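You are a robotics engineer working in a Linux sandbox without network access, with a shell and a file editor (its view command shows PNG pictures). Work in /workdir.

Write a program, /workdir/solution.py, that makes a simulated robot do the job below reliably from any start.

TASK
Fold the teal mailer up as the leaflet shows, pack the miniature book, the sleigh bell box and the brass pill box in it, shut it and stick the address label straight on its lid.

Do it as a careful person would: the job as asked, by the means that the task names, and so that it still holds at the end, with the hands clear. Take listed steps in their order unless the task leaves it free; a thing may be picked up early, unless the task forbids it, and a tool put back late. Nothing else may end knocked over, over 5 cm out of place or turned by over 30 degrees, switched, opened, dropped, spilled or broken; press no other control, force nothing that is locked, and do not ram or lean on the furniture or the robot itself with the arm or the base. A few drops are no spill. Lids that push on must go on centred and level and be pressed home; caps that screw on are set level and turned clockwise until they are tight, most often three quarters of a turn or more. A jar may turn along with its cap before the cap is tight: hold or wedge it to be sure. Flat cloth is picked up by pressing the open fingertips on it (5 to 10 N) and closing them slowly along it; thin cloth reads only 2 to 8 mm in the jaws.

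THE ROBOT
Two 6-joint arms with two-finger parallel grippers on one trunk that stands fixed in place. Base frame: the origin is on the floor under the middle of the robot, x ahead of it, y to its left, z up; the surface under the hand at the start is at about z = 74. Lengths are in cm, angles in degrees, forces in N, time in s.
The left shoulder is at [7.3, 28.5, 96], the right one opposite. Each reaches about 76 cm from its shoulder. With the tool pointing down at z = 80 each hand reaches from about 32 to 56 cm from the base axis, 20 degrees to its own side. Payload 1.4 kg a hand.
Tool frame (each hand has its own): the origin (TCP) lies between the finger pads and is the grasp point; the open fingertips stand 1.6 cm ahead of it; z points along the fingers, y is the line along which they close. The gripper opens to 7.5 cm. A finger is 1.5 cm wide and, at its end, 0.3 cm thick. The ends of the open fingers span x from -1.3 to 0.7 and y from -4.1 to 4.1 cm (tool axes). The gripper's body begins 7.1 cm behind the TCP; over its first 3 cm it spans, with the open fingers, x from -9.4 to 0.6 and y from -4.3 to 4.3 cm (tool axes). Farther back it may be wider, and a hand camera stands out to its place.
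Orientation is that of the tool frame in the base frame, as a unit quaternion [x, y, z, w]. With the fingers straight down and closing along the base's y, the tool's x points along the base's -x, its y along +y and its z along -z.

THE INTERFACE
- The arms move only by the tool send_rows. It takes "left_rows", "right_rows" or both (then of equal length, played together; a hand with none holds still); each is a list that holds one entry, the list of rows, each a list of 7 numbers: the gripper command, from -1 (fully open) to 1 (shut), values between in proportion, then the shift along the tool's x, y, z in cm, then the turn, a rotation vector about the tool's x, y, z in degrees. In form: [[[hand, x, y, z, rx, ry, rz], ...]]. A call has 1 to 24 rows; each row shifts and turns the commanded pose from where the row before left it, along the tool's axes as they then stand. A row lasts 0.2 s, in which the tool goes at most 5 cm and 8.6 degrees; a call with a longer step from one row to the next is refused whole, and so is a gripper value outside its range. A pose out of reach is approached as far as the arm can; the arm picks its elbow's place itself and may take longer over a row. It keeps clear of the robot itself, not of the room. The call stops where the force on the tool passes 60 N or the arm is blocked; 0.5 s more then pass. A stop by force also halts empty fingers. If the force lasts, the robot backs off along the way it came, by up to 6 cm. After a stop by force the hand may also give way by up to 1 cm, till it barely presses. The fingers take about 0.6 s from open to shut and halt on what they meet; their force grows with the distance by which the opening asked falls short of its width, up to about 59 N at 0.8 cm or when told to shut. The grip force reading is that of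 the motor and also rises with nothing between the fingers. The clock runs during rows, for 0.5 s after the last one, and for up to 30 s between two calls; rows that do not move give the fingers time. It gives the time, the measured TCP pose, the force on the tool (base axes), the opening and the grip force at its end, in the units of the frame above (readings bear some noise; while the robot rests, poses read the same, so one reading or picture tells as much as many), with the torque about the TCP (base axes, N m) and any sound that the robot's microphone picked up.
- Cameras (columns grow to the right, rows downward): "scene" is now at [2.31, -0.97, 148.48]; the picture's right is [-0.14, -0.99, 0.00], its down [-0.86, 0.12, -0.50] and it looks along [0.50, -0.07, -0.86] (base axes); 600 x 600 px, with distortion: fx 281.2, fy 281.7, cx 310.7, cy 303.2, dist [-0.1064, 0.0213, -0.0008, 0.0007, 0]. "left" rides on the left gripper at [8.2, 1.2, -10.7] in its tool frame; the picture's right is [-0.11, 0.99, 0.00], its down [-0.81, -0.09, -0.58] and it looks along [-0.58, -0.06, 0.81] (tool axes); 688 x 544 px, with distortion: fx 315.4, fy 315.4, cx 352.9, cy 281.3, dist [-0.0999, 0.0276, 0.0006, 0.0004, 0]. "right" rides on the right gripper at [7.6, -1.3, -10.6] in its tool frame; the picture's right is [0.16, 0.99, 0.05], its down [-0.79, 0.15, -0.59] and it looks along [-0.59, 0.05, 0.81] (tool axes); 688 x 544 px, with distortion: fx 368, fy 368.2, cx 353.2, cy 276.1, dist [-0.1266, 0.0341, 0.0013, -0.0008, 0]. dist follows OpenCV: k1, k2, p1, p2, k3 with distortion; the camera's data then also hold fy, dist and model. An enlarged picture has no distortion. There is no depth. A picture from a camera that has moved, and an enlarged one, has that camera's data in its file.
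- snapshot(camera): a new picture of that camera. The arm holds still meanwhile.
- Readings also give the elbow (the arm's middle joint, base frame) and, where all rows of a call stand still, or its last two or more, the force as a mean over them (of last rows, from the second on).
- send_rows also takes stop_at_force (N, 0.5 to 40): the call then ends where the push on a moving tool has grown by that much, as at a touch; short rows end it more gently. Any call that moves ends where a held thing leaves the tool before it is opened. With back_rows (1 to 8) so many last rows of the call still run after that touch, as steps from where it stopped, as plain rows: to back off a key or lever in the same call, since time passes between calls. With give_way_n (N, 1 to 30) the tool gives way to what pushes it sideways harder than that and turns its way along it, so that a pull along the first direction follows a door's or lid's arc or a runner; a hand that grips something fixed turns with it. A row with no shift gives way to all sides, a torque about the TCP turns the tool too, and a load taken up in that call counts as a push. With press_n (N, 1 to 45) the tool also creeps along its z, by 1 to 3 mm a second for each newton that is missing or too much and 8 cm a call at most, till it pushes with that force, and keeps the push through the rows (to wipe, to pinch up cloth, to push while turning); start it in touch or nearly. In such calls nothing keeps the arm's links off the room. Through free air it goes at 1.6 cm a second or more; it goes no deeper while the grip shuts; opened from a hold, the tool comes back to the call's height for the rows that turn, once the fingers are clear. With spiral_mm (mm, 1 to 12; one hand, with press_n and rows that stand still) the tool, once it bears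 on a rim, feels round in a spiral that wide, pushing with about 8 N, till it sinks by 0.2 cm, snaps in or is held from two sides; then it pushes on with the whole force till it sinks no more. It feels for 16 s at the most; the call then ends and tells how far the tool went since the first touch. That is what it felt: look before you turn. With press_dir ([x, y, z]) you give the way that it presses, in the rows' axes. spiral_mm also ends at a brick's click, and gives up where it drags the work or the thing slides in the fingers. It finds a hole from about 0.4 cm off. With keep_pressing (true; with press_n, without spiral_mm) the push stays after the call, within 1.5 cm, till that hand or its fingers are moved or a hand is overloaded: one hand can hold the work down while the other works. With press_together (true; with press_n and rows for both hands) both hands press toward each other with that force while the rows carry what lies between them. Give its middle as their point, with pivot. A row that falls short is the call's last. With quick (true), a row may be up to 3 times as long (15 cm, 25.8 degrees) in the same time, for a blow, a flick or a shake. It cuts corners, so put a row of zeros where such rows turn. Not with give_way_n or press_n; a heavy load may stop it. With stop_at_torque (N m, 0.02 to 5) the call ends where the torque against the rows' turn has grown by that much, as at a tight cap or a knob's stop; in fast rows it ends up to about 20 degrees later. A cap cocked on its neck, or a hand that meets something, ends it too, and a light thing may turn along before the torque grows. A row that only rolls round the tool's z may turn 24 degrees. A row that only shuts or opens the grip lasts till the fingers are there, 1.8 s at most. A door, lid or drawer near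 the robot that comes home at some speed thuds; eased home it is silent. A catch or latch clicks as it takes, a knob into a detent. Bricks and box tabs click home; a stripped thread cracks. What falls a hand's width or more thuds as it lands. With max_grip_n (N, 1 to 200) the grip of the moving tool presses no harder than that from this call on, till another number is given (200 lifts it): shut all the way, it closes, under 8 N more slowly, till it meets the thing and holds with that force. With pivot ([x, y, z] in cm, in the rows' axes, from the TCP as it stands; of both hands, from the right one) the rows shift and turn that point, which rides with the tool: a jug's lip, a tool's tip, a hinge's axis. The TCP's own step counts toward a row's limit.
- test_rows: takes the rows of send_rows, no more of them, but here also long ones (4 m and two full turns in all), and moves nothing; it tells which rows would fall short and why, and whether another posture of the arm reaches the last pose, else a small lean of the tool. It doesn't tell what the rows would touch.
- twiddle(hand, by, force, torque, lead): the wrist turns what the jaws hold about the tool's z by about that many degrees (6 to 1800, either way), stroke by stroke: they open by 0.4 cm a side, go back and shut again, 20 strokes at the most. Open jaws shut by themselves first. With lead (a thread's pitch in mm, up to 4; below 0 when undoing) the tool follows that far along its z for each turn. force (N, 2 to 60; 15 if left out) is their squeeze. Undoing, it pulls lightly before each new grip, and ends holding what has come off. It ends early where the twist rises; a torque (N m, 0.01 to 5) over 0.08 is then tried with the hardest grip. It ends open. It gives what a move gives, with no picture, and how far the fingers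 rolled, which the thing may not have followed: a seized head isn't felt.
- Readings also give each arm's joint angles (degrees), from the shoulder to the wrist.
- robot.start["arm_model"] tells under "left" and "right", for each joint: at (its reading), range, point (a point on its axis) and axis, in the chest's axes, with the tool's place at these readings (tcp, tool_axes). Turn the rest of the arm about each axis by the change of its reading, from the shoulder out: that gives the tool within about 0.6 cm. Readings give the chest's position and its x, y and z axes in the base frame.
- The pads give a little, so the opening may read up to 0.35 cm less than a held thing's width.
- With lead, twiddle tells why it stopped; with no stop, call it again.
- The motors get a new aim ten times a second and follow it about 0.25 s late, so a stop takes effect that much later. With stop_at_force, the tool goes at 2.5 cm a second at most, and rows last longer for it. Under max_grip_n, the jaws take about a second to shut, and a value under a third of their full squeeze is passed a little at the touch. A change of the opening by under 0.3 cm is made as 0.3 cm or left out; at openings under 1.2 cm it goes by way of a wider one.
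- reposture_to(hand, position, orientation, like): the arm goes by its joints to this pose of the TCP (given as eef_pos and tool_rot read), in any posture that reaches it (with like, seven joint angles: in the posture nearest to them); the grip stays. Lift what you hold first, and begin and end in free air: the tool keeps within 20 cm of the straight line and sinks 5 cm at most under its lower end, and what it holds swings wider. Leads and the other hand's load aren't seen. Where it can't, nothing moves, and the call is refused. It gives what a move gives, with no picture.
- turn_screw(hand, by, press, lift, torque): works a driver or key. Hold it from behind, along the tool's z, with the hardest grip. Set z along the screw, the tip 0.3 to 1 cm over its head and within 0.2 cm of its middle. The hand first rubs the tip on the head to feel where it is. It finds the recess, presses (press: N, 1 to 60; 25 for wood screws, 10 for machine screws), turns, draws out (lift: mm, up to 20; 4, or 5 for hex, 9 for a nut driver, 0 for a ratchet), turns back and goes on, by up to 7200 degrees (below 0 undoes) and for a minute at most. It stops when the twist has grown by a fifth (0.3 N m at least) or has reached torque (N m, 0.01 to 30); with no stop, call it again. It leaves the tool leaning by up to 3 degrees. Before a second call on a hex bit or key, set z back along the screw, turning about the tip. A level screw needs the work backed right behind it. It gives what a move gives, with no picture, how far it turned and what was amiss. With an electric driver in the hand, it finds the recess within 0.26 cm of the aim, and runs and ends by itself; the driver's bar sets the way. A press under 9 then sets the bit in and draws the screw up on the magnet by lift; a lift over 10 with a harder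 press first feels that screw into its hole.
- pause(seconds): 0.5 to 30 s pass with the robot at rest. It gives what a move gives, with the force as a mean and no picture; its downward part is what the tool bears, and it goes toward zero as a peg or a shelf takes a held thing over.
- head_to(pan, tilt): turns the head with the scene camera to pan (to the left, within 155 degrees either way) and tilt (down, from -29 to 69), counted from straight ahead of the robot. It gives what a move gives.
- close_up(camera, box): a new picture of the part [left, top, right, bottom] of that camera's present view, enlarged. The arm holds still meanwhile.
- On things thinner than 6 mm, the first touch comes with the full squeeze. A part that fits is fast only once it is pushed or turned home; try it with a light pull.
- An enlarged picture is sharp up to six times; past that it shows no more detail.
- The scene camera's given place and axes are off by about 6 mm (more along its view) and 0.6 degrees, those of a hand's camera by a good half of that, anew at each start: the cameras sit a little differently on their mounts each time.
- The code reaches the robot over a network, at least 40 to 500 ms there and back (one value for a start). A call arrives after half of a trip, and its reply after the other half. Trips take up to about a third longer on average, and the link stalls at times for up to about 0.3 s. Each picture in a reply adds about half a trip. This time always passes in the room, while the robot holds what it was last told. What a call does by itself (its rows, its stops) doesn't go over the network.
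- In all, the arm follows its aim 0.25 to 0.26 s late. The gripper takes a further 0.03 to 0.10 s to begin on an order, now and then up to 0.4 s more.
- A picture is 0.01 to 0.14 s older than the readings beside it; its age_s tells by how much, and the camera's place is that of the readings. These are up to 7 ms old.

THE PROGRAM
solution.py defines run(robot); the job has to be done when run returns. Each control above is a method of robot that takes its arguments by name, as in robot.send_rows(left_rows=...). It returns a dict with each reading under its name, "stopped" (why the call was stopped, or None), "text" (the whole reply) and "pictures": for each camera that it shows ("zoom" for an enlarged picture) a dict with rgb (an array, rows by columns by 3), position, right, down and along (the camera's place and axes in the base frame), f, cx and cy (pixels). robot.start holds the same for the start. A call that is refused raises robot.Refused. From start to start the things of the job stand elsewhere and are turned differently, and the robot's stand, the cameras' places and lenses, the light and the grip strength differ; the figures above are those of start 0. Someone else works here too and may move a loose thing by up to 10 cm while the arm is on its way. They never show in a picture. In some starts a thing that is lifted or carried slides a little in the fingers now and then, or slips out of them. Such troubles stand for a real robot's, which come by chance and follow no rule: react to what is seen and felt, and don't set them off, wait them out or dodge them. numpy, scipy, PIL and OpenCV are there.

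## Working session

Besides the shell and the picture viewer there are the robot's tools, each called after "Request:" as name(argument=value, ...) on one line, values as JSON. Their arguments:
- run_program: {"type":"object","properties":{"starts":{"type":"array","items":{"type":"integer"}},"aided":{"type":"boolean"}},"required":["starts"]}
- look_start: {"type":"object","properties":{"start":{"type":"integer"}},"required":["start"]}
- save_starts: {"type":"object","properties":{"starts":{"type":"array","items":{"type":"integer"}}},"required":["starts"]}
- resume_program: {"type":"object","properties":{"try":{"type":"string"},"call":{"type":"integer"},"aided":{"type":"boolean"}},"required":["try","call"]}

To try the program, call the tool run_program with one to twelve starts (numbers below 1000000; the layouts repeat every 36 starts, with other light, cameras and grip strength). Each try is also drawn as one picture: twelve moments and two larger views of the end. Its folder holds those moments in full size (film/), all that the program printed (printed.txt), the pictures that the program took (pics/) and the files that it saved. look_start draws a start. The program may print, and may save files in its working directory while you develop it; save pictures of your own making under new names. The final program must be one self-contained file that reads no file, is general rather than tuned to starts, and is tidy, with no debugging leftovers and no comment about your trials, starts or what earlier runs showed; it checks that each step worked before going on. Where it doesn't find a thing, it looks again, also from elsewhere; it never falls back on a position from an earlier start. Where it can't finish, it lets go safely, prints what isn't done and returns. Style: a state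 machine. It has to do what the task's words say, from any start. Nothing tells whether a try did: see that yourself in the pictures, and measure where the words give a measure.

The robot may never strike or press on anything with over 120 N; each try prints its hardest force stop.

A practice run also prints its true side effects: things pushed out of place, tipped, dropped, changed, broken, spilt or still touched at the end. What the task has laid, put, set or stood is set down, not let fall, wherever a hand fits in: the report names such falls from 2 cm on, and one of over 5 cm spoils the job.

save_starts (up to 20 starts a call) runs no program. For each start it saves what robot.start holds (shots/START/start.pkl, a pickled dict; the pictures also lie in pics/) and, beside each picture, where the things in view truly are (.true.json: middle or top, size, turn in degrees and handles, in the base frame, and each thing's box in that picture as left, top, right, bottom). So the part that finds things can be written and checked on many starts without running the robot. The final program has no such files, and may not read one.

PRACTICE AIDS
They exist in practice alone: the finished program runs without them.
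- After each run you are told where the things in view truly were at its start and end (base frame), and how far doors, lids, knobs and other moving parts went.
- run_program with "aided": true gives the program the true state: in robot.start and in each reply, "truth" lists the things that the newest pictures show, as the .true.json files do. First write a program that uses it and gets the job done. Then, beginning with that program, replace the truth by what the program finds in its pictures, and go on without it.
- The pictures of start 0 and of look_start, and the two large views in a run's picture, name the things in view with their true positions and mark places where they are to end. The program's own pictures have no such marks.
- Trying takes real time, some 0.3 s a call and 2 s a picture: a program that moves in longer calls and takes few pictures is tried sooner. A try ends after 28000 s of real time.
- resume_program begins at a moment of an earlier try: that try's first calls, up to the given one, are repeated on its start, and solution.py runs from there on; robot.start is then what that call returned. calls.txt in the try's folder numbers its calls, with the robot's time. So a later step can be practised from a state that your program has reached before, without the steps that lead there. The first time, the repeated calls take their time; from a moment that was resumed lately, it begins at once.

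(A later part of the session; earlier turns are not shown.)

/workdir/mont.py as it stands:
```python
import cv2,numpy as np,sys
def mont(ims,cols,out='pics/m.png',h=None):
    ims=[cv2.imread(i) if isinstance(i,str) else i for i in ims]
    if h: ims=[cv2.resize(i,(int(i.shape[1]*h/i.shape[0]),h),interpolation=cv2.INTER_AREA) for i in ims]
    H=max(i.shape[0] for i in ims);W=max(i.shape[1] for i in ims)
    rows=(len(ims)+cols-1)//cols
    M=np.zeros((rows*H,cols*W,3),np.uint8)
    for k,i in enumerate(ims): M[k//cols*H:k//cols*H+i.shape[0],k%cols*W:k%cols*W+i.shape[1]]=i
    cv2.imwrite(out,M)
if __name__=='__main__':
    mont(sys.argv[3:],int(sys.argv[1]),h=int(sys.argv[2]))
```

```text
truly, at the start (base frame, cm): teal mailer middle [33.3, -5.9, 73.8], turned -167.0 degrees; miniature book middle [37.0, -50.3, 75.0], turned -17.0 degrees; teal mailer inside top [33.4, -6.3, 74.0], turned -167.0 degrees; sleigh bell box middle [25.4, -40.6, 75.3], turned -125.0 degrees; brass pill box middle [31.3, -43.8, 75.1], turned -141.0 degrees; address label middle [29.8, 24.7, 81.2], turned -68.0 degrees; teal mailer front wall middle [31.2, 2.8, 73.8], turned to 0.0 degrees (shut 90.0, open 0.0); teal mailer right front ear middle [19.4, 0.0, 73.8], turned to -0.0 degrees (shut 90.0, open 0.0); teal mailer right outer wall middle [20.6, -8.9, 73.8], turned to -0.0 degrees (shut 90.0, open 0.0); teal mailer right wall top middle [17.2, -9.7, 73.8], turned to -0.0 degrees (shut 90.0, open 0.0); teal mailer right lid wing middle [26.7, -26.0, 73.8], turned to 0.0 degrees (shut 90.0, open 0.0); teal mailer back wall middle [35.3, -14.8, 73.8], turned to -0.0 degrees (shut 90.0, open 0.0); order tray middle [31.1, -45.4, 74.3], turned -124.0 degrees; teal mailer right inner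 wall middle [13.9, -10.5, 73.8], turned to -0.0 degrees (shut 90.0, open 0.0); teal mailer left front ear middle [43.0, 5.5, 73.8], turned to -0.0 degrees (shut 90.0, open 0.0); teal mailer right back ear middle [23.5, -17.4, 73.8], turned to 0.0 degrees (shut 90.0, open 0.0)
truly, at the end (base frame, cm): teal mailer middle [42.9, 5.7, 73.8], turned -104.0 degrees; address label middle [43.1, 5.6, 80.1], turned -104.0 degrees; order tray middle [31.1, -45.4, 74.3], turned -124.0 degrees; label feeder middle [33.3, 26.0, 77.4], turned -68.0 degrees; mailing carton front flap middle [57.9, 30.4, 83.4], turned to 6.0 degrees (shut -90.0, open 60.0); teal mailer left wall top middle [45.2, 14.9, 80.1], turned to 89.1 degrees (shut 90.0, open 0.0); teal mailer left front ear middle [42.0, 15.7, 76.9], turned to 89.7 degrees (shut 90.0, open 0.0); teal mailer left outer wall middle [45.3, 15.2, 77.0], turned to 89.6 degrees (shut 90.0, open 0.0); teal mailer left inner wall middle [45.1, 14.5, 77.1], turned to 90.2 degrees (shut 90.0, open 0.0); teal mailer left lid wing middle [45.1, 14.1, 77.6], turned to 91.2 degrees (shut 90.0, open 0.0); mailing carton right flap middle [58.6, 19.7, 83.0], turned to 5.0 degrees (shut -90.0, open 60.0)
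truly, parts that move: teal mailer front wall turns from 90 (shut) to 0 (open) degrees: 0 at the start, 0 to 135.4 on the way, 89.4 at the end; teal mailer right front ear turns from 90 (shut) to 0 (open) degrees: -0 at the start, -2.1 to 167 on the way, 89.8 at the end; teal mailer right outer wall turns from 90 (shut) to 0 (open) degrees: -0 at the start, -0.6 to 91 on the way, 89.6 at the end; teal mailer right wall top turns from 90 (shut) to 0 (open) degrees: -0 at the start, -0 to 91 on the way, 89.8 at the end; teal mailer right lid wing turns from 90 (shut) to 0 (open) degrees: 0 at the start, -18.2 to 165.1 on the way, 93.8 at the end; teal mailer back wall turns from 90 (shut) to 0 (open) degrees: -0 at the start, -0 to 91.2 on the way, 90.8 at the end; teal mailer right inner wall turns from 90 (shut) to 0 (open) degrees: -0 at the start, -0 to 110.3 on the way, 89.6 at the end; teal mailer left front ear turns from 90 (shut) to 0 (open) degrees: -0 at the start, -2.1 to 164 on the way, 89.7 at the end

start 200: the program ran to its end; ended at 1371 s after 596 calls; force stops 0; side effects: none; picture: runs/127_start200/film.png
truly, at the start (base frame, cm): teal mailer middle [45.1, -0.3, 74.3], turned -69.0 degrees; miniature book middle [41.9, -32.5, 75.7], turned -178.0 degrees; teal mailer inside top [45.5, -0.2, 74.5], turned -69.0 degrees; sleigh bell box middle [57.2, -36.9, 75.9], turned 88.0 degrees; brass pill box middle [49.4, -32.5, 75.6], turned 61.0 degrees; address label middle [35.0, 37.6, 81.7], turned -113.0 degrees; teal mailer left front ear middle [32.5, 7.9, 74.3], turned to -0.0 degrees (shut 90.0, open 0.0); teal mailer front wall middle [36.7, -3.5, 74.3], turned to 0.0 degrees (shut 90.0, open 0.0); teal mailer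 left outer wall middle [40.6, 11.8, 74.3], turned to -0.0 degrees (shut 90.0, open 0.0); teal mailer left wall top middle [39.4, 15.1, 74.3], turned to 0.0 degrees (shut 90.0, open 0.0); teal mailer left inner wall middle [38.2, 18.3, 74.3], turned to 0.0 degrees (shut 90.0, open 0.0); teal mailer left back ear middle [49.2, 14.1, 74.3], turned to 0.0 degrees (shut 90.0, open 0.0); teal mailer right front ear middle [41.1, -14.8, 74.3], turned to -0.0 degrees (shut 90.0, open 0.0); teal mailer back wall middle [53.6, 2.9, 74.3], turned to -0.0 degrees (shut 90.0, open 0.0); label feeder middle [38.4, 36.1, 77.9], turned -113.0 degrees; teal mailer right outer wall middle [49.7, -12.5, 74.3], turned to -0.0 degrees (shut 90.0, open 0.0)
truly, at the end (base frame, cm): teal mailer middle [41.8, 6.2, 74.3], turned -98.0 degrees; address label middle [42.1, 6.9, 80.6], turned -97.0 degrees; label feeder middle [38.4, 36.1, 77.9], turned -113.0 degrees; order tray middle [49.1, -34.7, 74.8], turned -92.0 degrees; mailing carton left flap middle [61.1, 37.9, 83.5], turned to 7.0 degrees (shut -90.0, open 60.0); mailing carton front flap middle [57.8, 27.6, 83.9], turned to 6.0 degrees (shut -90.0, open 60.0); teal mailer left wall top middle [43.0, 15.7, 80.6], turned to 88.8 degrees (shut 90.0, open 0.0); teal mailer left front ear middle [39.7, 16.1, 77.4], turned to 89.6 degrees (shut 90.0, open 0.0); teal mailer left outer wall middle [43.1, 16.0, 77.5], turned to 89.6 degrees (shut 90.0, open 0.0); teal mailer left inner wall middle [43.0, 15.3, 77.5], turned to 90.5 degrees (shut 90.0, open 0.0); teal mailer left lid wing middle [43.0, 14.7, 78.0], turned to 93.2 degrees (shut 90.0, open 0.0)
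truly, parts that move: teal mailer left front ear turns from 90 (shut) to 0 (open) degrees: -0 at the start, -2.5 to 158.2 on the way, 89.6 at the end; teal mailer front wall turns from 90 (shut) to 0 (open) degrees: 0 at the start, 0 to 135.6 on the way, 89.4 at the end; teal mailer left outer wall turns from 90 (shut) to 0 (open) degrees: -0 at the start, -3.8 to 90.4 on the way, 89.6 at the end; teal mailer left wall top turns from 90 (shut) to 0 (open) degrees: 0 at the start, -0.1 to 90 on the way, 88.8 at the end; teal mailer left inner wall turns from 90 (shut) to 0 (open) degrees: 0 at the start, 0 to 108.1 on the way, 90.5 at the end; teal mailer left back ear turns from 90 (shut) to 0 (open) degrees: 0 at the start, -3.5 to 158.8 on the way, 89.5 at the end; teal mailer right front ear turns from 90 (shut) to 0 (open) degrees: -0 at the start, -2.5 to 163.2 on the way, 89.9 at the end; teal mailer back wall turns from 90 (shut) to 0 (open) degrees: -0 at the start, -0 to 91.2 on the way, 90.9 at the end
Trouble trying to pack the pill box: the pill box is not in the fingers

start 205: the program ran to its end; ended at 1437 s after 669 calls; force stops 0; side effects: none; picture: runs/127_start205/film.png
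truly, at the start (base frame, cm): teal mailer middle [30.0, 2.3, 73.3], turned -87.0 degrees; miniature book middle [40.6, -25.5, 74.6], turned 84.0 degrees; teal mailer inside top [30.4, 2.3, 73.5], turned -87.0 degrees; sleigh bell box middle [42.9, -41.4, 74.7], turned -164.0 degrees; brass pill box middle [39.9, -33.8, 74.6], turned 57.0 degrees; address label middle [25.4, 41.8, 80.7], turned -66.0 degrees; teal mailer front wall middle [21.0, 1.9, 73.3], turned to 0.0 degrees (shut 90.0, open 0.0); teal mailer right inner wall middle [31.0, -17.6, 73.3], turned to 0.0 degrees (shut 90.0, open 0.0); teal mailer left outer wall middle [29.3, 15.3, 73.3], turned to -0.0 degrees (shut 90.0, open 0.0); teal mailer left front ear middle [20.5, 14.0, 73.3], turned to -0.0 degrees (shut 90.0, open 0.0); teal mailer back wall middle [39.1, 2.8, 73.3], turned to -0.0 degrees (shut 90.0, open 0.0); teal mailer right wall top middle [30.9, -14.1, 73.3], turned to 0.0 degrees (shut 90.0, open 0.0); teal mailer left wall top middle [29.2, 18.8, 73.3], turned to 0.0 degrees (shut 90.0, open 0.0); teal mailer right outer wall middle [30.7, -10.7, 73.3], turned to -0.0 degrees (shut 90.0, open 0.0); teal mailer right front ear middle [21.7, -10.2, 73.3], turned to -0.0 degrees (shut 90.0, open 0.0); teal mailer left back ear middle [38.3, 14.9, 73.3], turned to 0.0 degrees (shut 90.0, open 0.0)
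truly, at the end (base frame, cm): teal mailer middle [40.4, 4.9, 73.3], turned -89.0 degrees; address label middle [40.8, 4.9, 79.6], turned -89.0 degrees; label feeder middle [28.8, 43.3, 76.9], turned -66.0 degrees; mailing carton right flap middle [45.8, 35.2, 82.5], turned to 5.0 degrees (shut -90.0, open 60.0); mailing carton front flap middle [53.1, 43.0, 82.9], turned to 6.0 degrees (shut -90.0, open 60.0); order tray middle [42.7, -33.3, 73.8], turned -167.0 degrees; mailing carton back flap middle [55.2, 30.4, 83.0], turned to 0.7 degrees (shut -90.0, open 60.0); mailing carton middle [54.2, 36.6, 76.3], turned -171.0 degrees; teal mailer left wall top middle [40.3, 14.4, 79.6], turned to 89.0 degrees (shut 90.0, open 0.0); mailing carton left flap middle [62.6, 38.0, 82.5], turned to 7.0 degrees (shut -90.0, open 60.0); teal mailer left front ear middle [37.0, 14.4, 76.4], turned to 89.9 degrees (shut 90.0, open 0.0); teal mailer left outer wall middle [40.3, 14.8, 76.5], turned to 89.6 degrees (shut 90.0, open 0.0); teal mailer left inner wall middle [40.3, 14.1, 76.5], turned to 90.4 degrees (shut 90.0, open 0.0); teal mailer left lid wing middle [40.4, 13.5, 77.1], turned to 92.9 degrees (shut 90.0, open 0.0)
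truly, parts that move: teal mailer front wall turns from 90 (shut) to 0 (open) degrees: 0 at the start, 0 to 135.9 on the way, 89.4 at the end; teal mailer right inner wall turns from 90 (shut) to 0 (open) degrees: 0 at the start, 0 to 110.2 on the way, 89.9 at the end; teal mailer left outer wall turns from 90 (shut) to 0 (open) degrees: -0 at the start, -1.2 to 90.6 on the way, 89.6 at the end; teal mailer left front ear turns from 90 (shut) to 0 (open) degrees: -0 at the start, -2.9 to 166.1 on the way, 89.9 at the end; teal mailer back wall turns from 90 (shut) to 0 (open) degrees: -0 at the start, -0 to 91.2 on the way, 90.8 at the end; teal mailer right wall top turns from 90 (shut) to 0 (open) degrees: 0 at the start, 0 to 98.5 on the way, 89.4 at the end; teal mailer left wall top turns from 90 (shut) to 0 (open) degrees: 0 at the start, 0 to 92.7 on the way, 89 at the end; teal mailer right outer wall turns from 90 (shut) to 0 (open) degrees: -0 at the start, -0.3 to 90.6 on the way, 89.6 at the end

start 208: the program ran to its end; ended at 1413 s after 614 calls; force stops 0; side effects: none; picture: runs/127_start208/film.png
truly, at the start (base frame, cm): teal mailer middle [47.7, -5.0, 74.1], turned -110.0 degrees; miniature book middle [48.5, -34.4, 75.3], turned -36.0 degrees; teal mailer inside top [48.1, -5.1, 74.2], turned -110.0 degrees; sleigh bell box middle [61.9, -41.0, 75.5], turned 47.0 degrees; brass pill box middle [56.9, -37.4, 75.3], turned -31.0 degrees; address label middle [51.1, 36.4, 81.4], turned -71.0 degrees; teal mailer front wall middle [39.3, -1.8, 74.1], turned to 0.0 degrees (shut 90.0, open 0.0); teal mailer left front ear middle [43.6, 9.5, 74.1], turned to -0.0 degrees (shut 90.0, open 0.0); teal mailer right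 front ear middle [35.1, -13.2, 74.1], turned to -0.0 degrees (shut 90.0, open 0.0); teal mailer left outer wall middle [52.3, 7.2, 74.1], turned to -0.0 degrees (shut 90.0, open 0.0); teal mailer right outer wall middle [43.2, -17.2, 74.1], turned to -0.0 degrees (shut 90.0, open 0.0); teal mailer left wall top middle [53.5, 10.5, 74.1], turned to 0.0 degrees (shut 90.0, open 0.0); teal mailer right wall top middle [42.0, -20.4, 74.1], turned to 0.0 degrees (shut 90.0, open 0.0); teal mailer left inner wall middle [54.7, 13.7, 74.1], turned to 0.0 degrees (shut 90.0, open 0.0); teal mailer right inner wall middle [40.8, -23.6, 74.1], turned to 0.0 degrees (shut 90.0, open 0.0); teal mailer back wall middle [56.2, -8.2, 74.1], turned to -0.0 degrees (shut 90.0, open 0.0)
truly, at the end (base frame, cm): teal mailer middle [42.5, 5.5, 74.1], turned -99.0 degrees; address label middle [42.4, 5.4, 80.3], turned -100.0 degrees; label feeder middle [54.6, 37.6, 77.7], turned -71.0 degrees; order tray middle [55.1, -37.2, 74.5], turned -134.0 degrees; teal mailer left wall top middle [43.9, 14.9, 80.4], turned to 89.6 degrees (shut 90.0, open 0.0); teal mailer left front ear middle [40.7, 15.4, 77.1], turned to 89.8 degrees (shut 90.0, open 0.0); teal mailer left outer wall middle [44.0, 15.2, 77.2], turned to 89.6 degrees (shut 90.0, open 0.0); teal mailer left inner wall middle [43.9, 14.5, 77.3], turned to 89.8 degrees (shut 90.0, open 0.0); teal mailer left lid wing middle [43.9, 14.0, 77.8], turned to 93.0 degrees (shut 90.0, open 0.0); mailing carton left flap middle [66.6, 37.9, 83.2], turned to 7.0 degrees (shut -90.0, open 60.0)
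truly, parts that move: teal mailer front wall turns from 90 (shut) to 0 (open) degrees: 0 at the start, 0 to 136.2 on the way, 89.4 at the end; teal mailer left front ear turns from 90 (shut) to 0 (open) degrees: -0 at the start, -3.3 to 160.5 on the way, 89.8 at the end; teal mailer right front ear turns from 90 (shut) to 0 (open) degrees: -0 at the start, -3.3 to 161 on the way, 89.7 at the end; teal mailer left outer wall turns from 90 (shut) to 0 (open) degrees: -0 at the start, -7.3 to 90.6 on the way, 89.6 at the end; teal mailer right outer wall turns from 90 (shut) to 0 (open) degrees: -0 at the start, -0.8 to 90.6 on the way, 89.6 at the end; teal mailer left wall top turns from 90 (shut) to 0 (open) degrees: 0 at the start, -12.4 to 90.6 on the way, 89.6 at the end; teal mailer right wall top turns from 90 (shut) to 0 (open) degrees: 0 at the start, 0 to 97.9 on the way, 90.9 at the end; teal mailer left inner wall turns from 90 (shut) to 0 (open) degrees: 0 at the start, 0 to 129.5 on the way, 89.8 at the end

start 211: the program ran to its end; ended at 1326 s after 622 calls; force stops 0; side effects: none; picture: runs/127_start211/film.png
truly, at the start (base frame, cm): teal mailer middle [34.9, 12.3, 73.4], turned -100.0 degrees; miniature book middle [36.8, -17.8, 74.8], turned -158.0 degrees; teal mailer inside top [35.3, 12.3, 73.6], turned -100.0 degrees; sleigh bell box middle [49.8, -16.3, 74.9], turned 90.0 degrees; brass pill box middle [42.7, -14.5, 74.7], turned 91.0 degrees; address label middle [22.6, 49.5, 80.8], turned -87.0 degrees; teal mailer left front ear middle [28.1, 25.8, 73.4], turned to -0.0 degrees (shut 90.0, open 0.0); teal mailer left outer wall middle [37.0, 25.2, 73.4], turned to -0.0 degrees (shut 90.0, open 0.0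); teal mailer left wall top middle [37.6, 28.6, 73.4], turned to 0.0 degrees (shut 90.0, open 0.0); teal mailer front wall middle [26.0, 13.8, 73.4], turned to 0.0 degrees (shut 90.0, open 0.0); teal mailer left inner wall middle [38.2, 32.0, 73.4], turned to 0.0 degrees (shut 90.0, open 0.0); teal mailer left back ear middle [45.7, 22.8, 73.4], turned to 0.0 degrees (shut 90.0, open 0.0); teal mailer back wall middle [43.8, 10.8, 73.4], turned to -0.0 degrees (shut 90.0, open 0.0); teal mailer right front ear middle [24.0, 1.9, 73.4], turned to -0.0 degrees (shut 90.0, open 0.0); teal mailer left lid wing middle [54.5, 20.2, 73.4], turned to 0.0 degrees (shut 90.0, open 0.0); mailing carton left flap middle [46.7, 48.8, 82.6], turned to 7.0 degrees (shut -90.0, open 60.0)
truly, at the end (base frame, cm): teal mailer middle [42.8, 6.4, 73.4], turned -87.0 degrees; address label middle [42.7, 6.7, 79.7], turned -86.0 degrees; label feeder middle [26.3, 49.7, 77.0], turned -87.0 degrees; mailing carton left flap middle [46.7, 48.8, 82.6], turned to 7.0 degrees (shut -90.0, open 60.0); mailing carton back flap middle [52.7, 57.6, 83.1], turned to 4.0 degrees (shut -90.0, open 60.0); mailing carton front flap middle [57.0, 45.4, 83.1], turned to 6.0 degrees (shut -90.0, open 60.0); mailing carton middle [54.8, 51.6, 76.4], turned 19.0 degrees; mailing carton right flap middle [62.8, 54.3, 82.6], turned to 5.0 degrees (shut -90.0, open 60.0); teal mailer left wall top middle [42.3, 15.9, 79.8], turned to 89.4 degrees (shut 90.0, open 0.0); teal mailer left front ear middle [39.0, 15.7, 76.5], turned to 89.9 degrees (shut 90.0, open 0.0); teal mailer left outer wall middle [42.3, 16.2, 76.6], turned to 89.6 degrees (shut 90.0, open 0.0); teal mailer left inner wall middle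 [42.4, 15.5, 76.7], turned to 90.0 degrees (shut 90.0, open 0.0); teal mailer left lid wing middle [42.5, 15.0, 77.2], turned to 92.1 degrees (shut 90.0, open 0.0); order tray middle [44.5, -17.5, 73.9], turned -73.0 degrees
truly, parts that move: teal mailer left front ear turns from 90 (shut) to 0 (open) degrees: -0 at the start, -2.8 to 168.9 on the way, 89.9 at the end; teal mailer left outer wall turns from 90 (shut) to 0 (open) degrees: -0 at the start, -6.6 to 90.4 on the way, 89.6 at the end; teal mailer left wall top turns from 90 (shut) to 0 (open) degrees: 0 at the start, -0.1 to 90.7 on the way, 89.4 at the end; teal mailer front wall turns from 90 (shut) to 0 (open) degrees: 0 at the start, 0 to 135.9 on the way, 89.4 at the end; teal mailer left inner wall turns from 90 (shut) to 0 (open) degrees: 0 at the start, 0 to 109.6 on the way, 90 at the end; teal mailer left back ear turns from 90 (shut) to 0 (open) degrees: 0 at the start, -5.3 to 155.8 on the way, 89.5 at the end; teal mailer back wall turns from 90 (shut) to 0 (open) degrees: -0 at the start, -0.1 to 91.2 on the way, 90.8 at the end; teal mailer right front ear turns from 90 (shut) to 0 (open) degrees: -0 at the start, -2.8 to 162.7 on the way, 89.9 at the end

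start 214: the program ran to its end; ended at 879 s after 460 calls; force stops 0; side effects: none; picture: runs/127_start214/film.png
truly, at the start (base frame, cm): teal mailer middle [33.9, -9.7, 74.3], turned -120.0 degrees; miniature book middle [25.3, -53.0, 75.5], turned -149.0 degrees; teal mailer inside top [34.2, -9.9, 74.5], turned -120.0 degrees; sleigh bell box middle [36.9, -45.5, 75.8], turned 108.0 degrees; brass pill box middle [30.9, -48.1, 75.6], turned -131.0 degrees; address label middle [35.8, 23.8, 81.7], turned -127.0 degrees; teal mailer left front ear middle [32.1, 5.3, 74.3], turned to -0.0 degrees (shut 90.0, open 0.0); teal mailer front wall middle [26.0, -5.2, 74.3], turned to 0.0 degrees (shut 90.0, open 0.0); teal mailer left outer wall middle [40.3, 1.6, 74.3], turned to -0.0 degrees (shut 90.0, open 0.0); teal mailer right inner wall middle [24.1, -27.0, 74.3], turned to 0.0 degrees (shut 90.0, open 0.0); order tray middle [30.6, -50.2, 74.8], turned -51.0 degrees; teal mailer left wall top middle [42.0, 4.7, 74.3], turned to 0.0 degrees (shut 90.0, open 0.0); teal mailer right wall top middle [25.8, -24.0, 74.3], turned to 0.0 degrees (shut 90.0, open 0.0); teal mailer left inner wall middle [43.7, 7.6, 74.3], turned to 0.0 degrees (shut 90.0, open 0.0); teal mailer right back ear middle [35.7, -24.6, 74.3], turned to 0.0 degrees (shut 90.0, open 0.0); teal mailer right outer wall middle [27.5, -21.0, 74.3], turned to -0.0 degrees (shut 90.0, open 0.0)
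truly, at the end (base frame, cm): teal mailer middle [41.4, -11.7, 74.3], turned -91.0 degrees; miniature book middle [25.3, -53.0, 75.5], turned -149.0 degrees; teal mailer inside top [41.8, -11.7, 74.5], turned -91.0 degrees; sleigh bell box middle [36.9, -45.5, 75.8], turned 108.0 degrees; brass pill box middle [30.9, -48.1, 75.6], turned -131.0 degrees; address label middle [35.8, 23.8, 81.7], turned -127.0 degrees; order tray middle [30.6, -50.2, 74.8], turned -51.0 degrees; teal mailer right inner wall middle [41.3, -29.4, 80.7], turned to 1.2 degrees (shut 90.0, open 0.0); teal mailer right wall top middle [41.3, -26.8, 78.5], turned to 1.2 degrees (shut 90.0, open 0.0); label feeder middle [38.8, 21.6, 77.9], turned -127.0 degrees; teal mailer right front ear middle [37.1, -20.9, 77.9], turned to 96.5 degrees (shut 90.0, open 0.0); teal mailer right outer wall middle [41.3, -24.0, 76.3], turned to 38.3 degrees (shut 90.0, open 0.0); teal mailer right lid wing middle [51.3, -22.8, 85.7], turned to 5.1 degrees (shut 90.0, open 0.0); teal mailer right back ear middle [45.9, -21.2, 78.1], turned to 91.6 degrees (shut 90.0, open 0.0); yellow t-shirt middle [58.1, -66.3, 77.7], its own corners (two of the hem, then the upper outer ends) [[59.2, -58.5, 74.7], [58.5, -65.7, 74.7], [47.4, -69.2, 74.7], [66.7, -62.5, 74.7]], the middle of its top edge [54.2, -74.1, 75.1], 20% lying open; clothes basket middle [57.2, -65.9, 77.9], turned 169.0 degrees
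truly, parts that move: teal mailer left front ear turns from 90 (shut) to 0 (open) degrees: -0 at the start, -1.9 to 167.2 on the way, 97.8 at the end; teal mailer front wall turns from 90 (shut) to 0 (open) degrees: 0 at the start, 0 to 135.3 on the way, 73.8 at the end; teal mailer left outer wall turns from 90 (shut) to 0 (open) degrees: -0 at the start, -5.5 to 3.5 on the way, 0.1 at the end; teal mailer right inner wall turns from 90 (shut) to 0 (open) degrees: 0 at the start, 0 to 9.2 on the way, 1.2 at the end; teal mailer left wall top turns from 90 (shut) to 0 (open) degrees: 0 at the start, 0 to 1.6 on the way, 0.7 at the end; teal mailer right wall top turns from 90 (shut) to 0 (open) degrees: 0 at the start, 0 to 10.1 on the way, 1.2 at the end; teal mailer left inner wall turns from 90 (shut) to 0 (open) degrees: 0 at the start, 0 to 2.6 on the way, 0.5 at the end; teal mailer right back ear turns from 90 (shut) to 0 (open) degrees: 0 at the start, -1.7 to 156.6 on the way, 91.6 at the end
Trouble trying to lift the lid's wing: a move was cut short (stopped in row 8 (left hand): the arm was blocked (hand on something outside); the commanded pose is now the measured one)
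Trouble trying to lift the lid's wing: a move was cut short (stopped in row 7 (left hand): the arm was blocked (hand on something outside); the commanded pose is now the measured one)
Trouble trying to lift the lid's wing: a move was cut short (stopped in row 8 (left hand): the arm was blocked (hand on something outside); the commanded pose is now the measured one)
Trouble trying to roll the right side over: the left hand cannot reach its station (joints [ -30.   24.  116.    3.   34. -134.])
Trouble trying to roll the right side over: the left hand cannot reach its station (joints [ -30.   24.  117.    3.   34. -134.])
Trouble trying to roll the right side over: the left hand cannot reach its station (joints [ -30.   24.  117.    3.   34. -134.])
Trouble trying to roll the right side over: the left hand cannot reach its station (joints [ -30.   24.  117.    3.   34. -134.])
Trouble trying to roll the right side over: the left hand cannot reach its station (joints [ -30.   24.  117.    3.   34. -134.])
Trouble trying to roll the right side over: the left hand cannot reach its station (joints [ -30.   24.  117.    3.   34. -134.])
Trouble trying to roll the right side over: the left hand cannot reach its station (joints [ -30.   24.  117.    3.   34. -134.])
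Trouble trying to roll the right side over: the left hand cannot reach its station (joints [ -30.   24.  117.    3.   34. -134.])
Not done: roll the right side over, set the left ears again, make room for the left side, bend the left side up, roll the left side over, make room for packing, pack the pill box, pack the sleigh bell box, pack the book, make room for the lid, fold the right wing, fold the left wing, fold the tuck flap, lower the lid, shut the lid, turn the box to the label, peel the label, lay the label on the lid, press the label down straight
```

```bash
cd /workdir; ls runs/127_start183/pics | tail -75 | tr '\n' ' '; echo; ls runs/127_start214/pics | sed -n 20,70p | tr '\n' ' '; sed -n 95,150p runs/127_start214/calls.txt | cut -c1-150 | grep -v "close_up\|pause" | head -40
```

```text
752_left.png 761_left.json 761_left.png 762_zoom.json 762_zoom.png 763_zoom.json 763_zoom.png 771_zoom.json 771_zoom.png 772_zoom.json 772_zoom.png 773_zoom.json 773_zoom.png 774_zoom.json 774_zoom.png 784_zoom.json 784_zoom.png 785_zoom.json 785_zoom.png 786_zoom.json 786_zoom.png 787_zoom.json 787_zoom.png 796_zoom.json 796_zoom.png 797_zoom.json 797_zoom.png 798_zoom.json 798_zoom.png 799_zoom.json 799_zoom.png 809_zoom.json 809_zoom.png 810_zoom.json 810_zoom.png 811_zoom.json 811_zoom.png 812_zoom.json 812_zoom.png 821_zoom.json 821_zoom.png 822_zoom.json 822_zoom.png 823_zoom.json 823_zoom.png 824_zoom.json 824_zoom.png 834_zoom.json 834_zoom.png 835_zoom.json 835_zoom.png 836_zoom.json 836_zoom.png 837_zoom.json 837_zoom.png 846_zoom.json 846_zoom.png 847_zoom.json 847_zoom.png 848_zoom.json 848_zoom.png 849_zoom.json 849_zoom.png 858_zoom.json 858_zoom.png 859_zoom.json 859_zoom.png 860_zoom.json 860_zoom.png 861_zoom.json 861_zoom.png 871_zoom.json 871_zoom.png 872_zoom.json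 872_zoom.png 
023_left.png 026_left.json 026_left.png 030_left.json 030_left.png 033_left.json 033_left.png 037_left.json 037_left.png 040_left.json 040_left.png 044_left.json 044_left.png 047_zoom.json 047_zoom.png 050_right.json 050_right.png 054_right.json 054_right.png 058_right.json 058_right.png 062_right.json 062_right.png 065_right.json 065_right.png 069_right.json 069_right.png 072_right.json 072_right.png 076_right.json 076_right.png 079_right.json 079_right.png 083_right.json 083_right.png 085_zoom.json 085_zoom.png 087_zoom.json 087_zoom.png 113_zoom.json 113_zoom.png 132_zoom.json 132_zoom.png 147_zoom.json 147_zoom.png 148_zoom.json 148_zoom.png 151_zoom.json 151_zoom.png 153_left.json 153_left.png 95 136.3 s send_rows
96 137.8 s send_rows
97 138.7 s send_rows
98 140.0 s send_rows
99 141.3 s send_rows
100 142.6 s send_rows
101 143.9 s send_rows
102 145.2 s send_rows
103 146.6 s send_rows
104 147.9 s send_rows
105 148.8 s send_rows
106 150.3 s send_rows
107 151.6 s send_rows
108 155.4 s send_rows
110 161.4 s send_rows
111 162.7 s send_rows
112 164.2 s send_rows
113 165.1 s send_rows
114 166.4 s send_rows
115 167.7 s send_rows
116 168.9 s send_rows
117 170.5 s send_rows
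118 171.4 s send_rows
119 172.9 s send_rows
120 174.4 s send_rows
121 178.1 s send_rows
124 184.4 s send_rows
127 186.1 s snapshot
128 187.9 s send_rows
129 189.4 s send_rows
130 190.9 s send_rows
131 193.8 s send_rows
132 197.3 s send_rows
133 202.9 s send_rows
134 203.8 s reposture_to
135 204.7 s send_rows
136 205.6 s reposture_to
138 211.8 s send_rows
139 213.1 s send_rows
140 214.7 s send_rows
```

View /workdir/runs/127_start214/film.png

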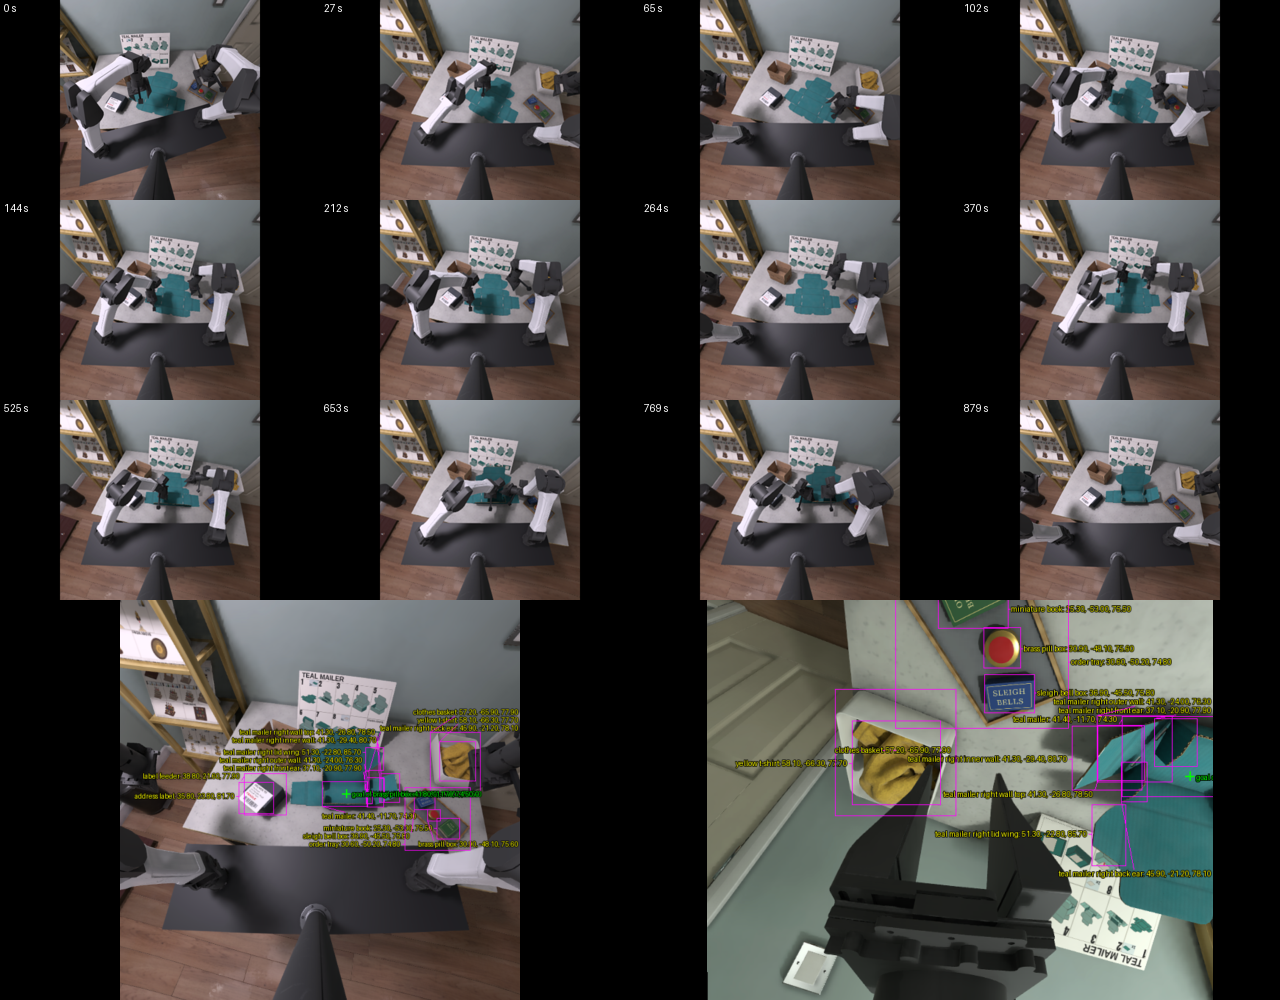

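```bash
cd /workdir && grep -l "arm was blocked" runs/*/log.txt runs/*/printed.txt 2>/dev/null | tail -30 | tr '\n' ' '; echo; grep -h -B4 "arm was blocked" $(grep -l "arm was blocked" runs/*/log.txt | tail -6) | cut -c1-200 | tail -50; sed -n 268,291p src/d_rig.py; cat src/b_arm.py
```

```text
runs/058_start15/log.txt runs/080_start2/log.txt runs/081_start30/log.txt runs/121_start138/log.txt runs/080_start2/printed.txt runs/081_start30/printed.txt runs/121_start138/printed.txt runs/127_start214/printed.txt 
[119] TROUBLE ['raise_front:1253', 'pry:1137', 'work:1118', 'move:443', 'follow:466'] a move was cut short (stopped in row 9 (left hand): the arm was blocked; the commanded pose is now the measured on
--
[127] LOOK [41.3 -4.4] -87.6 front=-0 432/440 | true  @41.1,-3.7,-88
[128] TEXT ['stops so far: 2']
[129] LOOK [41.3 -4.4] -87.6  329/339 | true  @41.1,-3.7,-88
[130] TEXT ['stops so far: 2']
[131] TEXT ['stops so far: 3', 'stopped in row 17 (left hand): the arm was blocked; the commanded pose is now the measured one']
[131] TROUBLE ['raise_front:1251', 'pin:1105', 'move:443', 'follow:466'] a move was cut short (stopped in row 17 (left hand): the arm was blocked; the commanded pose is now the measured one)
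--
[141] TEXT ['stops so far: 3']
[142] TEXT ['stops so far: 3']
[143] TEXT ['stops so far: 3']
[143] down | [  4.8 -11.8   0.1] [ 0.3  0.6 -0.6] 3.01
[144] TEXT ['stops so far: 4', 'stopped in row 9 (left hand): the arm was blocked; the commanded pose is now the measured one']
[144] TROUBLE ['raise_front:1253', 'pry:1137', 'work:1118', 'move:443', 'follow:466'] a move was cut short (stopped in row 9 (left hand): the arm was blocked; the commanded pose is now the measured on
--
[145] pry False  @38.0,9.3,-80 | [ 4.5 -0.3  6.1] [-0.3  0.7 -1.4] 2.99
[147] LOOK [37.8  9. ] -80.5  191/202 | true  @38.0,9.3,-80
[149] down | [  5.1 -11.2  -0. ] [0.2 0.  0.1] 2.99
[150] touch | [  5.3 -11.   -0.1] [-0.4  2.7 -2.6] 3.02
[151] TEXT ['stops so far: 1', 'stopped in row 12 (left hand): the arm was blocked; the commanded pose is now the measured one']
[151] TROUBLE ['raise_front:1253', 'pry:1139', 'work:1118', 'move:443', 'follow:466'] a move was cut short (stopped in row 12 (left hand): the arm was blocked; the commanded pose is now the measured o
--
[165] TEXT ['stops so far: 1']
[165] down | [  4.9 -11.6   0. ] [-0.1 -0.1  0. ] 2.99
[166] TEXT ['stops so far: 1']
[166] touch | [  5.  -10.    0.1] [-0.1  0.6 -1.2] 2.99
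[167] TEXT ['stops so far: 2', 'stopped in row 11 (left hand): the arm was blocked; the commanded pose is now the measured one']
[167] TROUBLE ['raise_front:1253', 'pry:1139', 'work:1118', 'move:443', 'follow:466'] a move was cut short (stopped in row 11 (left hand): the arm was blocked; the commanded pose is now the measured o
--
[189] TEXT ['stops so far: 2']
[189] down | [  5.  -11.4   0.1] [-0.   0.2 -0.7] 2.99
[190] TEXT ['stops so far: 2']
[190] touch | [ 4.9 -9.8 -0. ] [ 0.   0.4 -0.7] 2.99
[191] TEXT ['stops so far: 3', 'stopped in row 12 (left hand): the arm was blocked; the commanded pose is now the measured one']
[191] TROUBLE ['raise_front:1253', 'pry:1139', 'work:1118', 'move:443', 'follow:466'] a move was cut short (stopped in row 12 (left hand): the arm was blocked; the commanded pose is now the measured o
--
[161] pin before 24 | [1.  4.5 0.1] [ 1.2  0.7 -9.3] 0.0
[162] pinned | [ 0.9  4.2 -0.4] [  0.5   0.3 -24.2] 0.0
[166] under  @46.8,11.5,-93 | [  2.5 -13.1   0.2] [-1.1  3.2 -2.2] 0.0
[167] TEXT ['right hand out of reach, approached as far as the arm can: row 11 (row 11: the arm would meet the other arm; short by 0.5 cm and 0.0 degrees)']
[168] TEXT ['stopped in row 12 (left hand): the arm was blocked; the commanded pose is now the measured one']
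[168] TROUBLE ['raise_front:1471', 'work:1210', 'move:474', 'follow:501'] a move was cut short (stopped in row 12 (left hand): the arm was blocked; the commanded pose is now the measured one)
--
[299] pin before 8 | [1.1 4.4 0.4] [ 0.7  0.2 -1.6] 0.0
[300] pin before 24 | [0.9 4.4 0.1] [ 1.2  0.7 -9.7] 0.0
[301] pinned | [ 0.9  4.2 -0.3] [  0.6   0.4 -24.5] 0.0
[305] under  @45.5,11.9,-94 | [  2.7 -13.2   0.2] [-1.5  3.4 -2.7] 0.0
[306] TEXT ['stopped in row 13 (left hand): the arm was blocked (arm near the other arm); the commanded pose is now the measured one']
[306] TROUBLE ['raise_front:1471', 'work:1210', 'move:474', 'follow:501'] a move was cut short (stopped in row 13 (left hand): the arm was blocked (arm near the other arm); the commanded pose is now t
        arm.lead = np.clip(arm.lead + after - before, -FRICTION_LAG, FRICTION_LAG)
        command = arm.kinematics.chain(after + arm.lead + arm.give(after, bearing) @ arm.push)[0]
        step = inv(arm.command) @ command
        shift, spin = step[:3, 3], rotvec(step)
        share = 1 / max(1.0, np.linalg.norm(shift) / 4.9, np.linalg.norm(spin) / 8.5)
        arm.command = arm.command @ pose(turn(spin, share), shift * share)
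        return [float(v) for v in (np.clip(1 - 2 * arm.grip / OPEN, -1, 1), *shift * share, *spin * share)]

    def picture(self, arm=None, box=None):
        """A picture from a hand's camera or the head's, with the camera's calibrated pose."""
        name = arm.name if arm else "scene"
        if box is None:
            picture = Picture(self.robot.snapshot(camera=name)["pictures"][name])
        else:
            picture = Picture(self.robot.close_up(camera=name, box=[int(v) for v in box])["pictures"]["zoom"])
        picture.arm = arm
        if arm:
            arm.reading = picture.T @ inv(arm.given_mount)
            picture.T = arm.pose() @ arm.mount()
        else:
            picture.T = picture.T @ self.scene_mount
        for other in self.arms.values():
            picture.hide(other.solids()[:5] if other is arm else other.solids())
        return picture


# ---- Kinematics ------------------------------------------------------------------------------------------------------

DOWN = np.diag([-1.0, 1.0, -1.0])


class Kinematics:
    """One arm's chain (a swivel, three pitch joints, a side tilt, a roll), sized from the robot's model."""

    def __init__(self, start, hand):
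        model = start["arm_model"][hand]
        used = [i for i, (low, high) in enumerate(model["range"]) if high > low]
        points = np.array(model["point"])[used] + start["chest position"]
        at, tilt_axis = np.array(model["at"])[used], unit(model["axis"][used[4]])
        self.range = np.array(model["range"])[used]
        self.range[4] -= self.range[4].mean()
        self.base = np.r_[points[0, :2], points[1, 2]]
        wrist = points[4] + tilt_axis * ((points[3] - points[4]) @ tilt_axis)
        self.lengths = np.linalg.norm(np.diff([self.base, *points[1:4], wrist], axis=0), axis=1)
        self.crook = np.degrees(np.arccos(unit(points[3] - points[2])[2])) - at[1] - at[2]
        self.wrist = np.array(model["tool_axes"]) @ (wrist - model["tcp"] - start["chest position"])

    def chain(self, q):
        """The tool's pose, and a point and the direction of each joint's axis."""
        swivel = turn(Z, q[0])
        pitches = np.radians([90, q[1], q[1] + q[2] + self.crook, q[1] + q[2] + q[3]])
        links = self.lengths[:, None] * (np.outer(np.sin(pitches), swivel[:, 0]) + np.outer(np.cos(pitches), Z))
        joints = self.base + np.cumsum(links, axis=0)
        R = swivel @ turn(Y, q[1] + q[2] + q[3]) @ turn(X, q[4])
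        axes = np.array([Z, swivel[:, 1], swivel[:, 1], swivel[:, 1], R[:, 0], R[:, 2]])
        R = R @ turn(Z, q[5])
        return pose(R, joints[3] - R @ self.wrist), np.array([self.base, *joints, joints[3]]), axes

    def solve(self, T, zeros=0.0):
        """Joint angles for a pose, and their least distance from a joint's end (negative out of reach)."""
        wrist = apply(T, self.wrist) - self.base
        swivel = math.degrees(math.atan2(wrist[1], wrist[0]))
        R = turn(Z, -swivel) @ T[:3, :3]
        pitch = math.pi - math.atan2(R[0, 2], -R[2, 2])
        tilt = -math.asin(max(-1.0, min(1.0, R[1, 2])))
        roll = math.atan2(R[1, 0], R[1, 1])
        offset, upper, fore, neck = self.lengths
        out = math.hypot(wrist[0], wrist[1]) - offset - neck * math.sin(pitch)
        up = wrist[2] - neck * math.cos(pitch)
        stretch = (out * out + up * up - upper * upper - fore * fore) / (2 * upper * fore)
        elbow = math.acos(max(-1.0, min(1.0, stretch)))
        shoulder = math.atan2(out, up) - math.atan2(fore * math.sin(elbow), upper + fore * math.cos(elbow))
        elbow -= math.radians(self.crook)
        q = np.r_[swivel, np.degrees([shoulder, elbow, pitch - shoulder - elbow, tilt, roll])] - zeros
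        spare = min((q - self.range[:, 0]).min(), (self.range[:, 1] - q).min(), 200 * (1 - abs(stretch)))
        return q, spare
```

```bash
cd /workdir && python3 mont.py 4 375 runs/127_start183/pics/{752_left,761_left,763_zoom,772_zoom}.png; sed -n 694,722p runs/127_start183/calls.txt | tr '\n' ';'
```

```text
694 1445.2 s send_rows;695 1449.9 s send_rows;696 1451.2 s send_rows;697 1452.4 s send_rows;698 1453.7 s send_rows;699 1454.9 s send_rows;700 1457.4 s send_rows;701 1457.5 s snapshot;702 1457.8 s close_up;703 1458.1 s close_up;704 1462.5 s send_rows;705 1463.9 s send_rows;706 1468.2 s send_rows;707 1472.9 s send_rows;708 1476.3 s send_rows;709 1479.0 s send_rows;710 1483.1 s send_rows;711 1483.2 s close_up;712 1483.5 s close_up;713 1483.9 s close_up;714 1484.3 s close_up;715 1489.8 s send_rows;716 1495.5 s send_rows;717 1500.9 s send_rows;718 1506.4 s send_rows;719 1511.8 s send_rows;720 1517.3 s send_rows;721 1518.7 s send_rows;722 1523.2 s send_rows;
```

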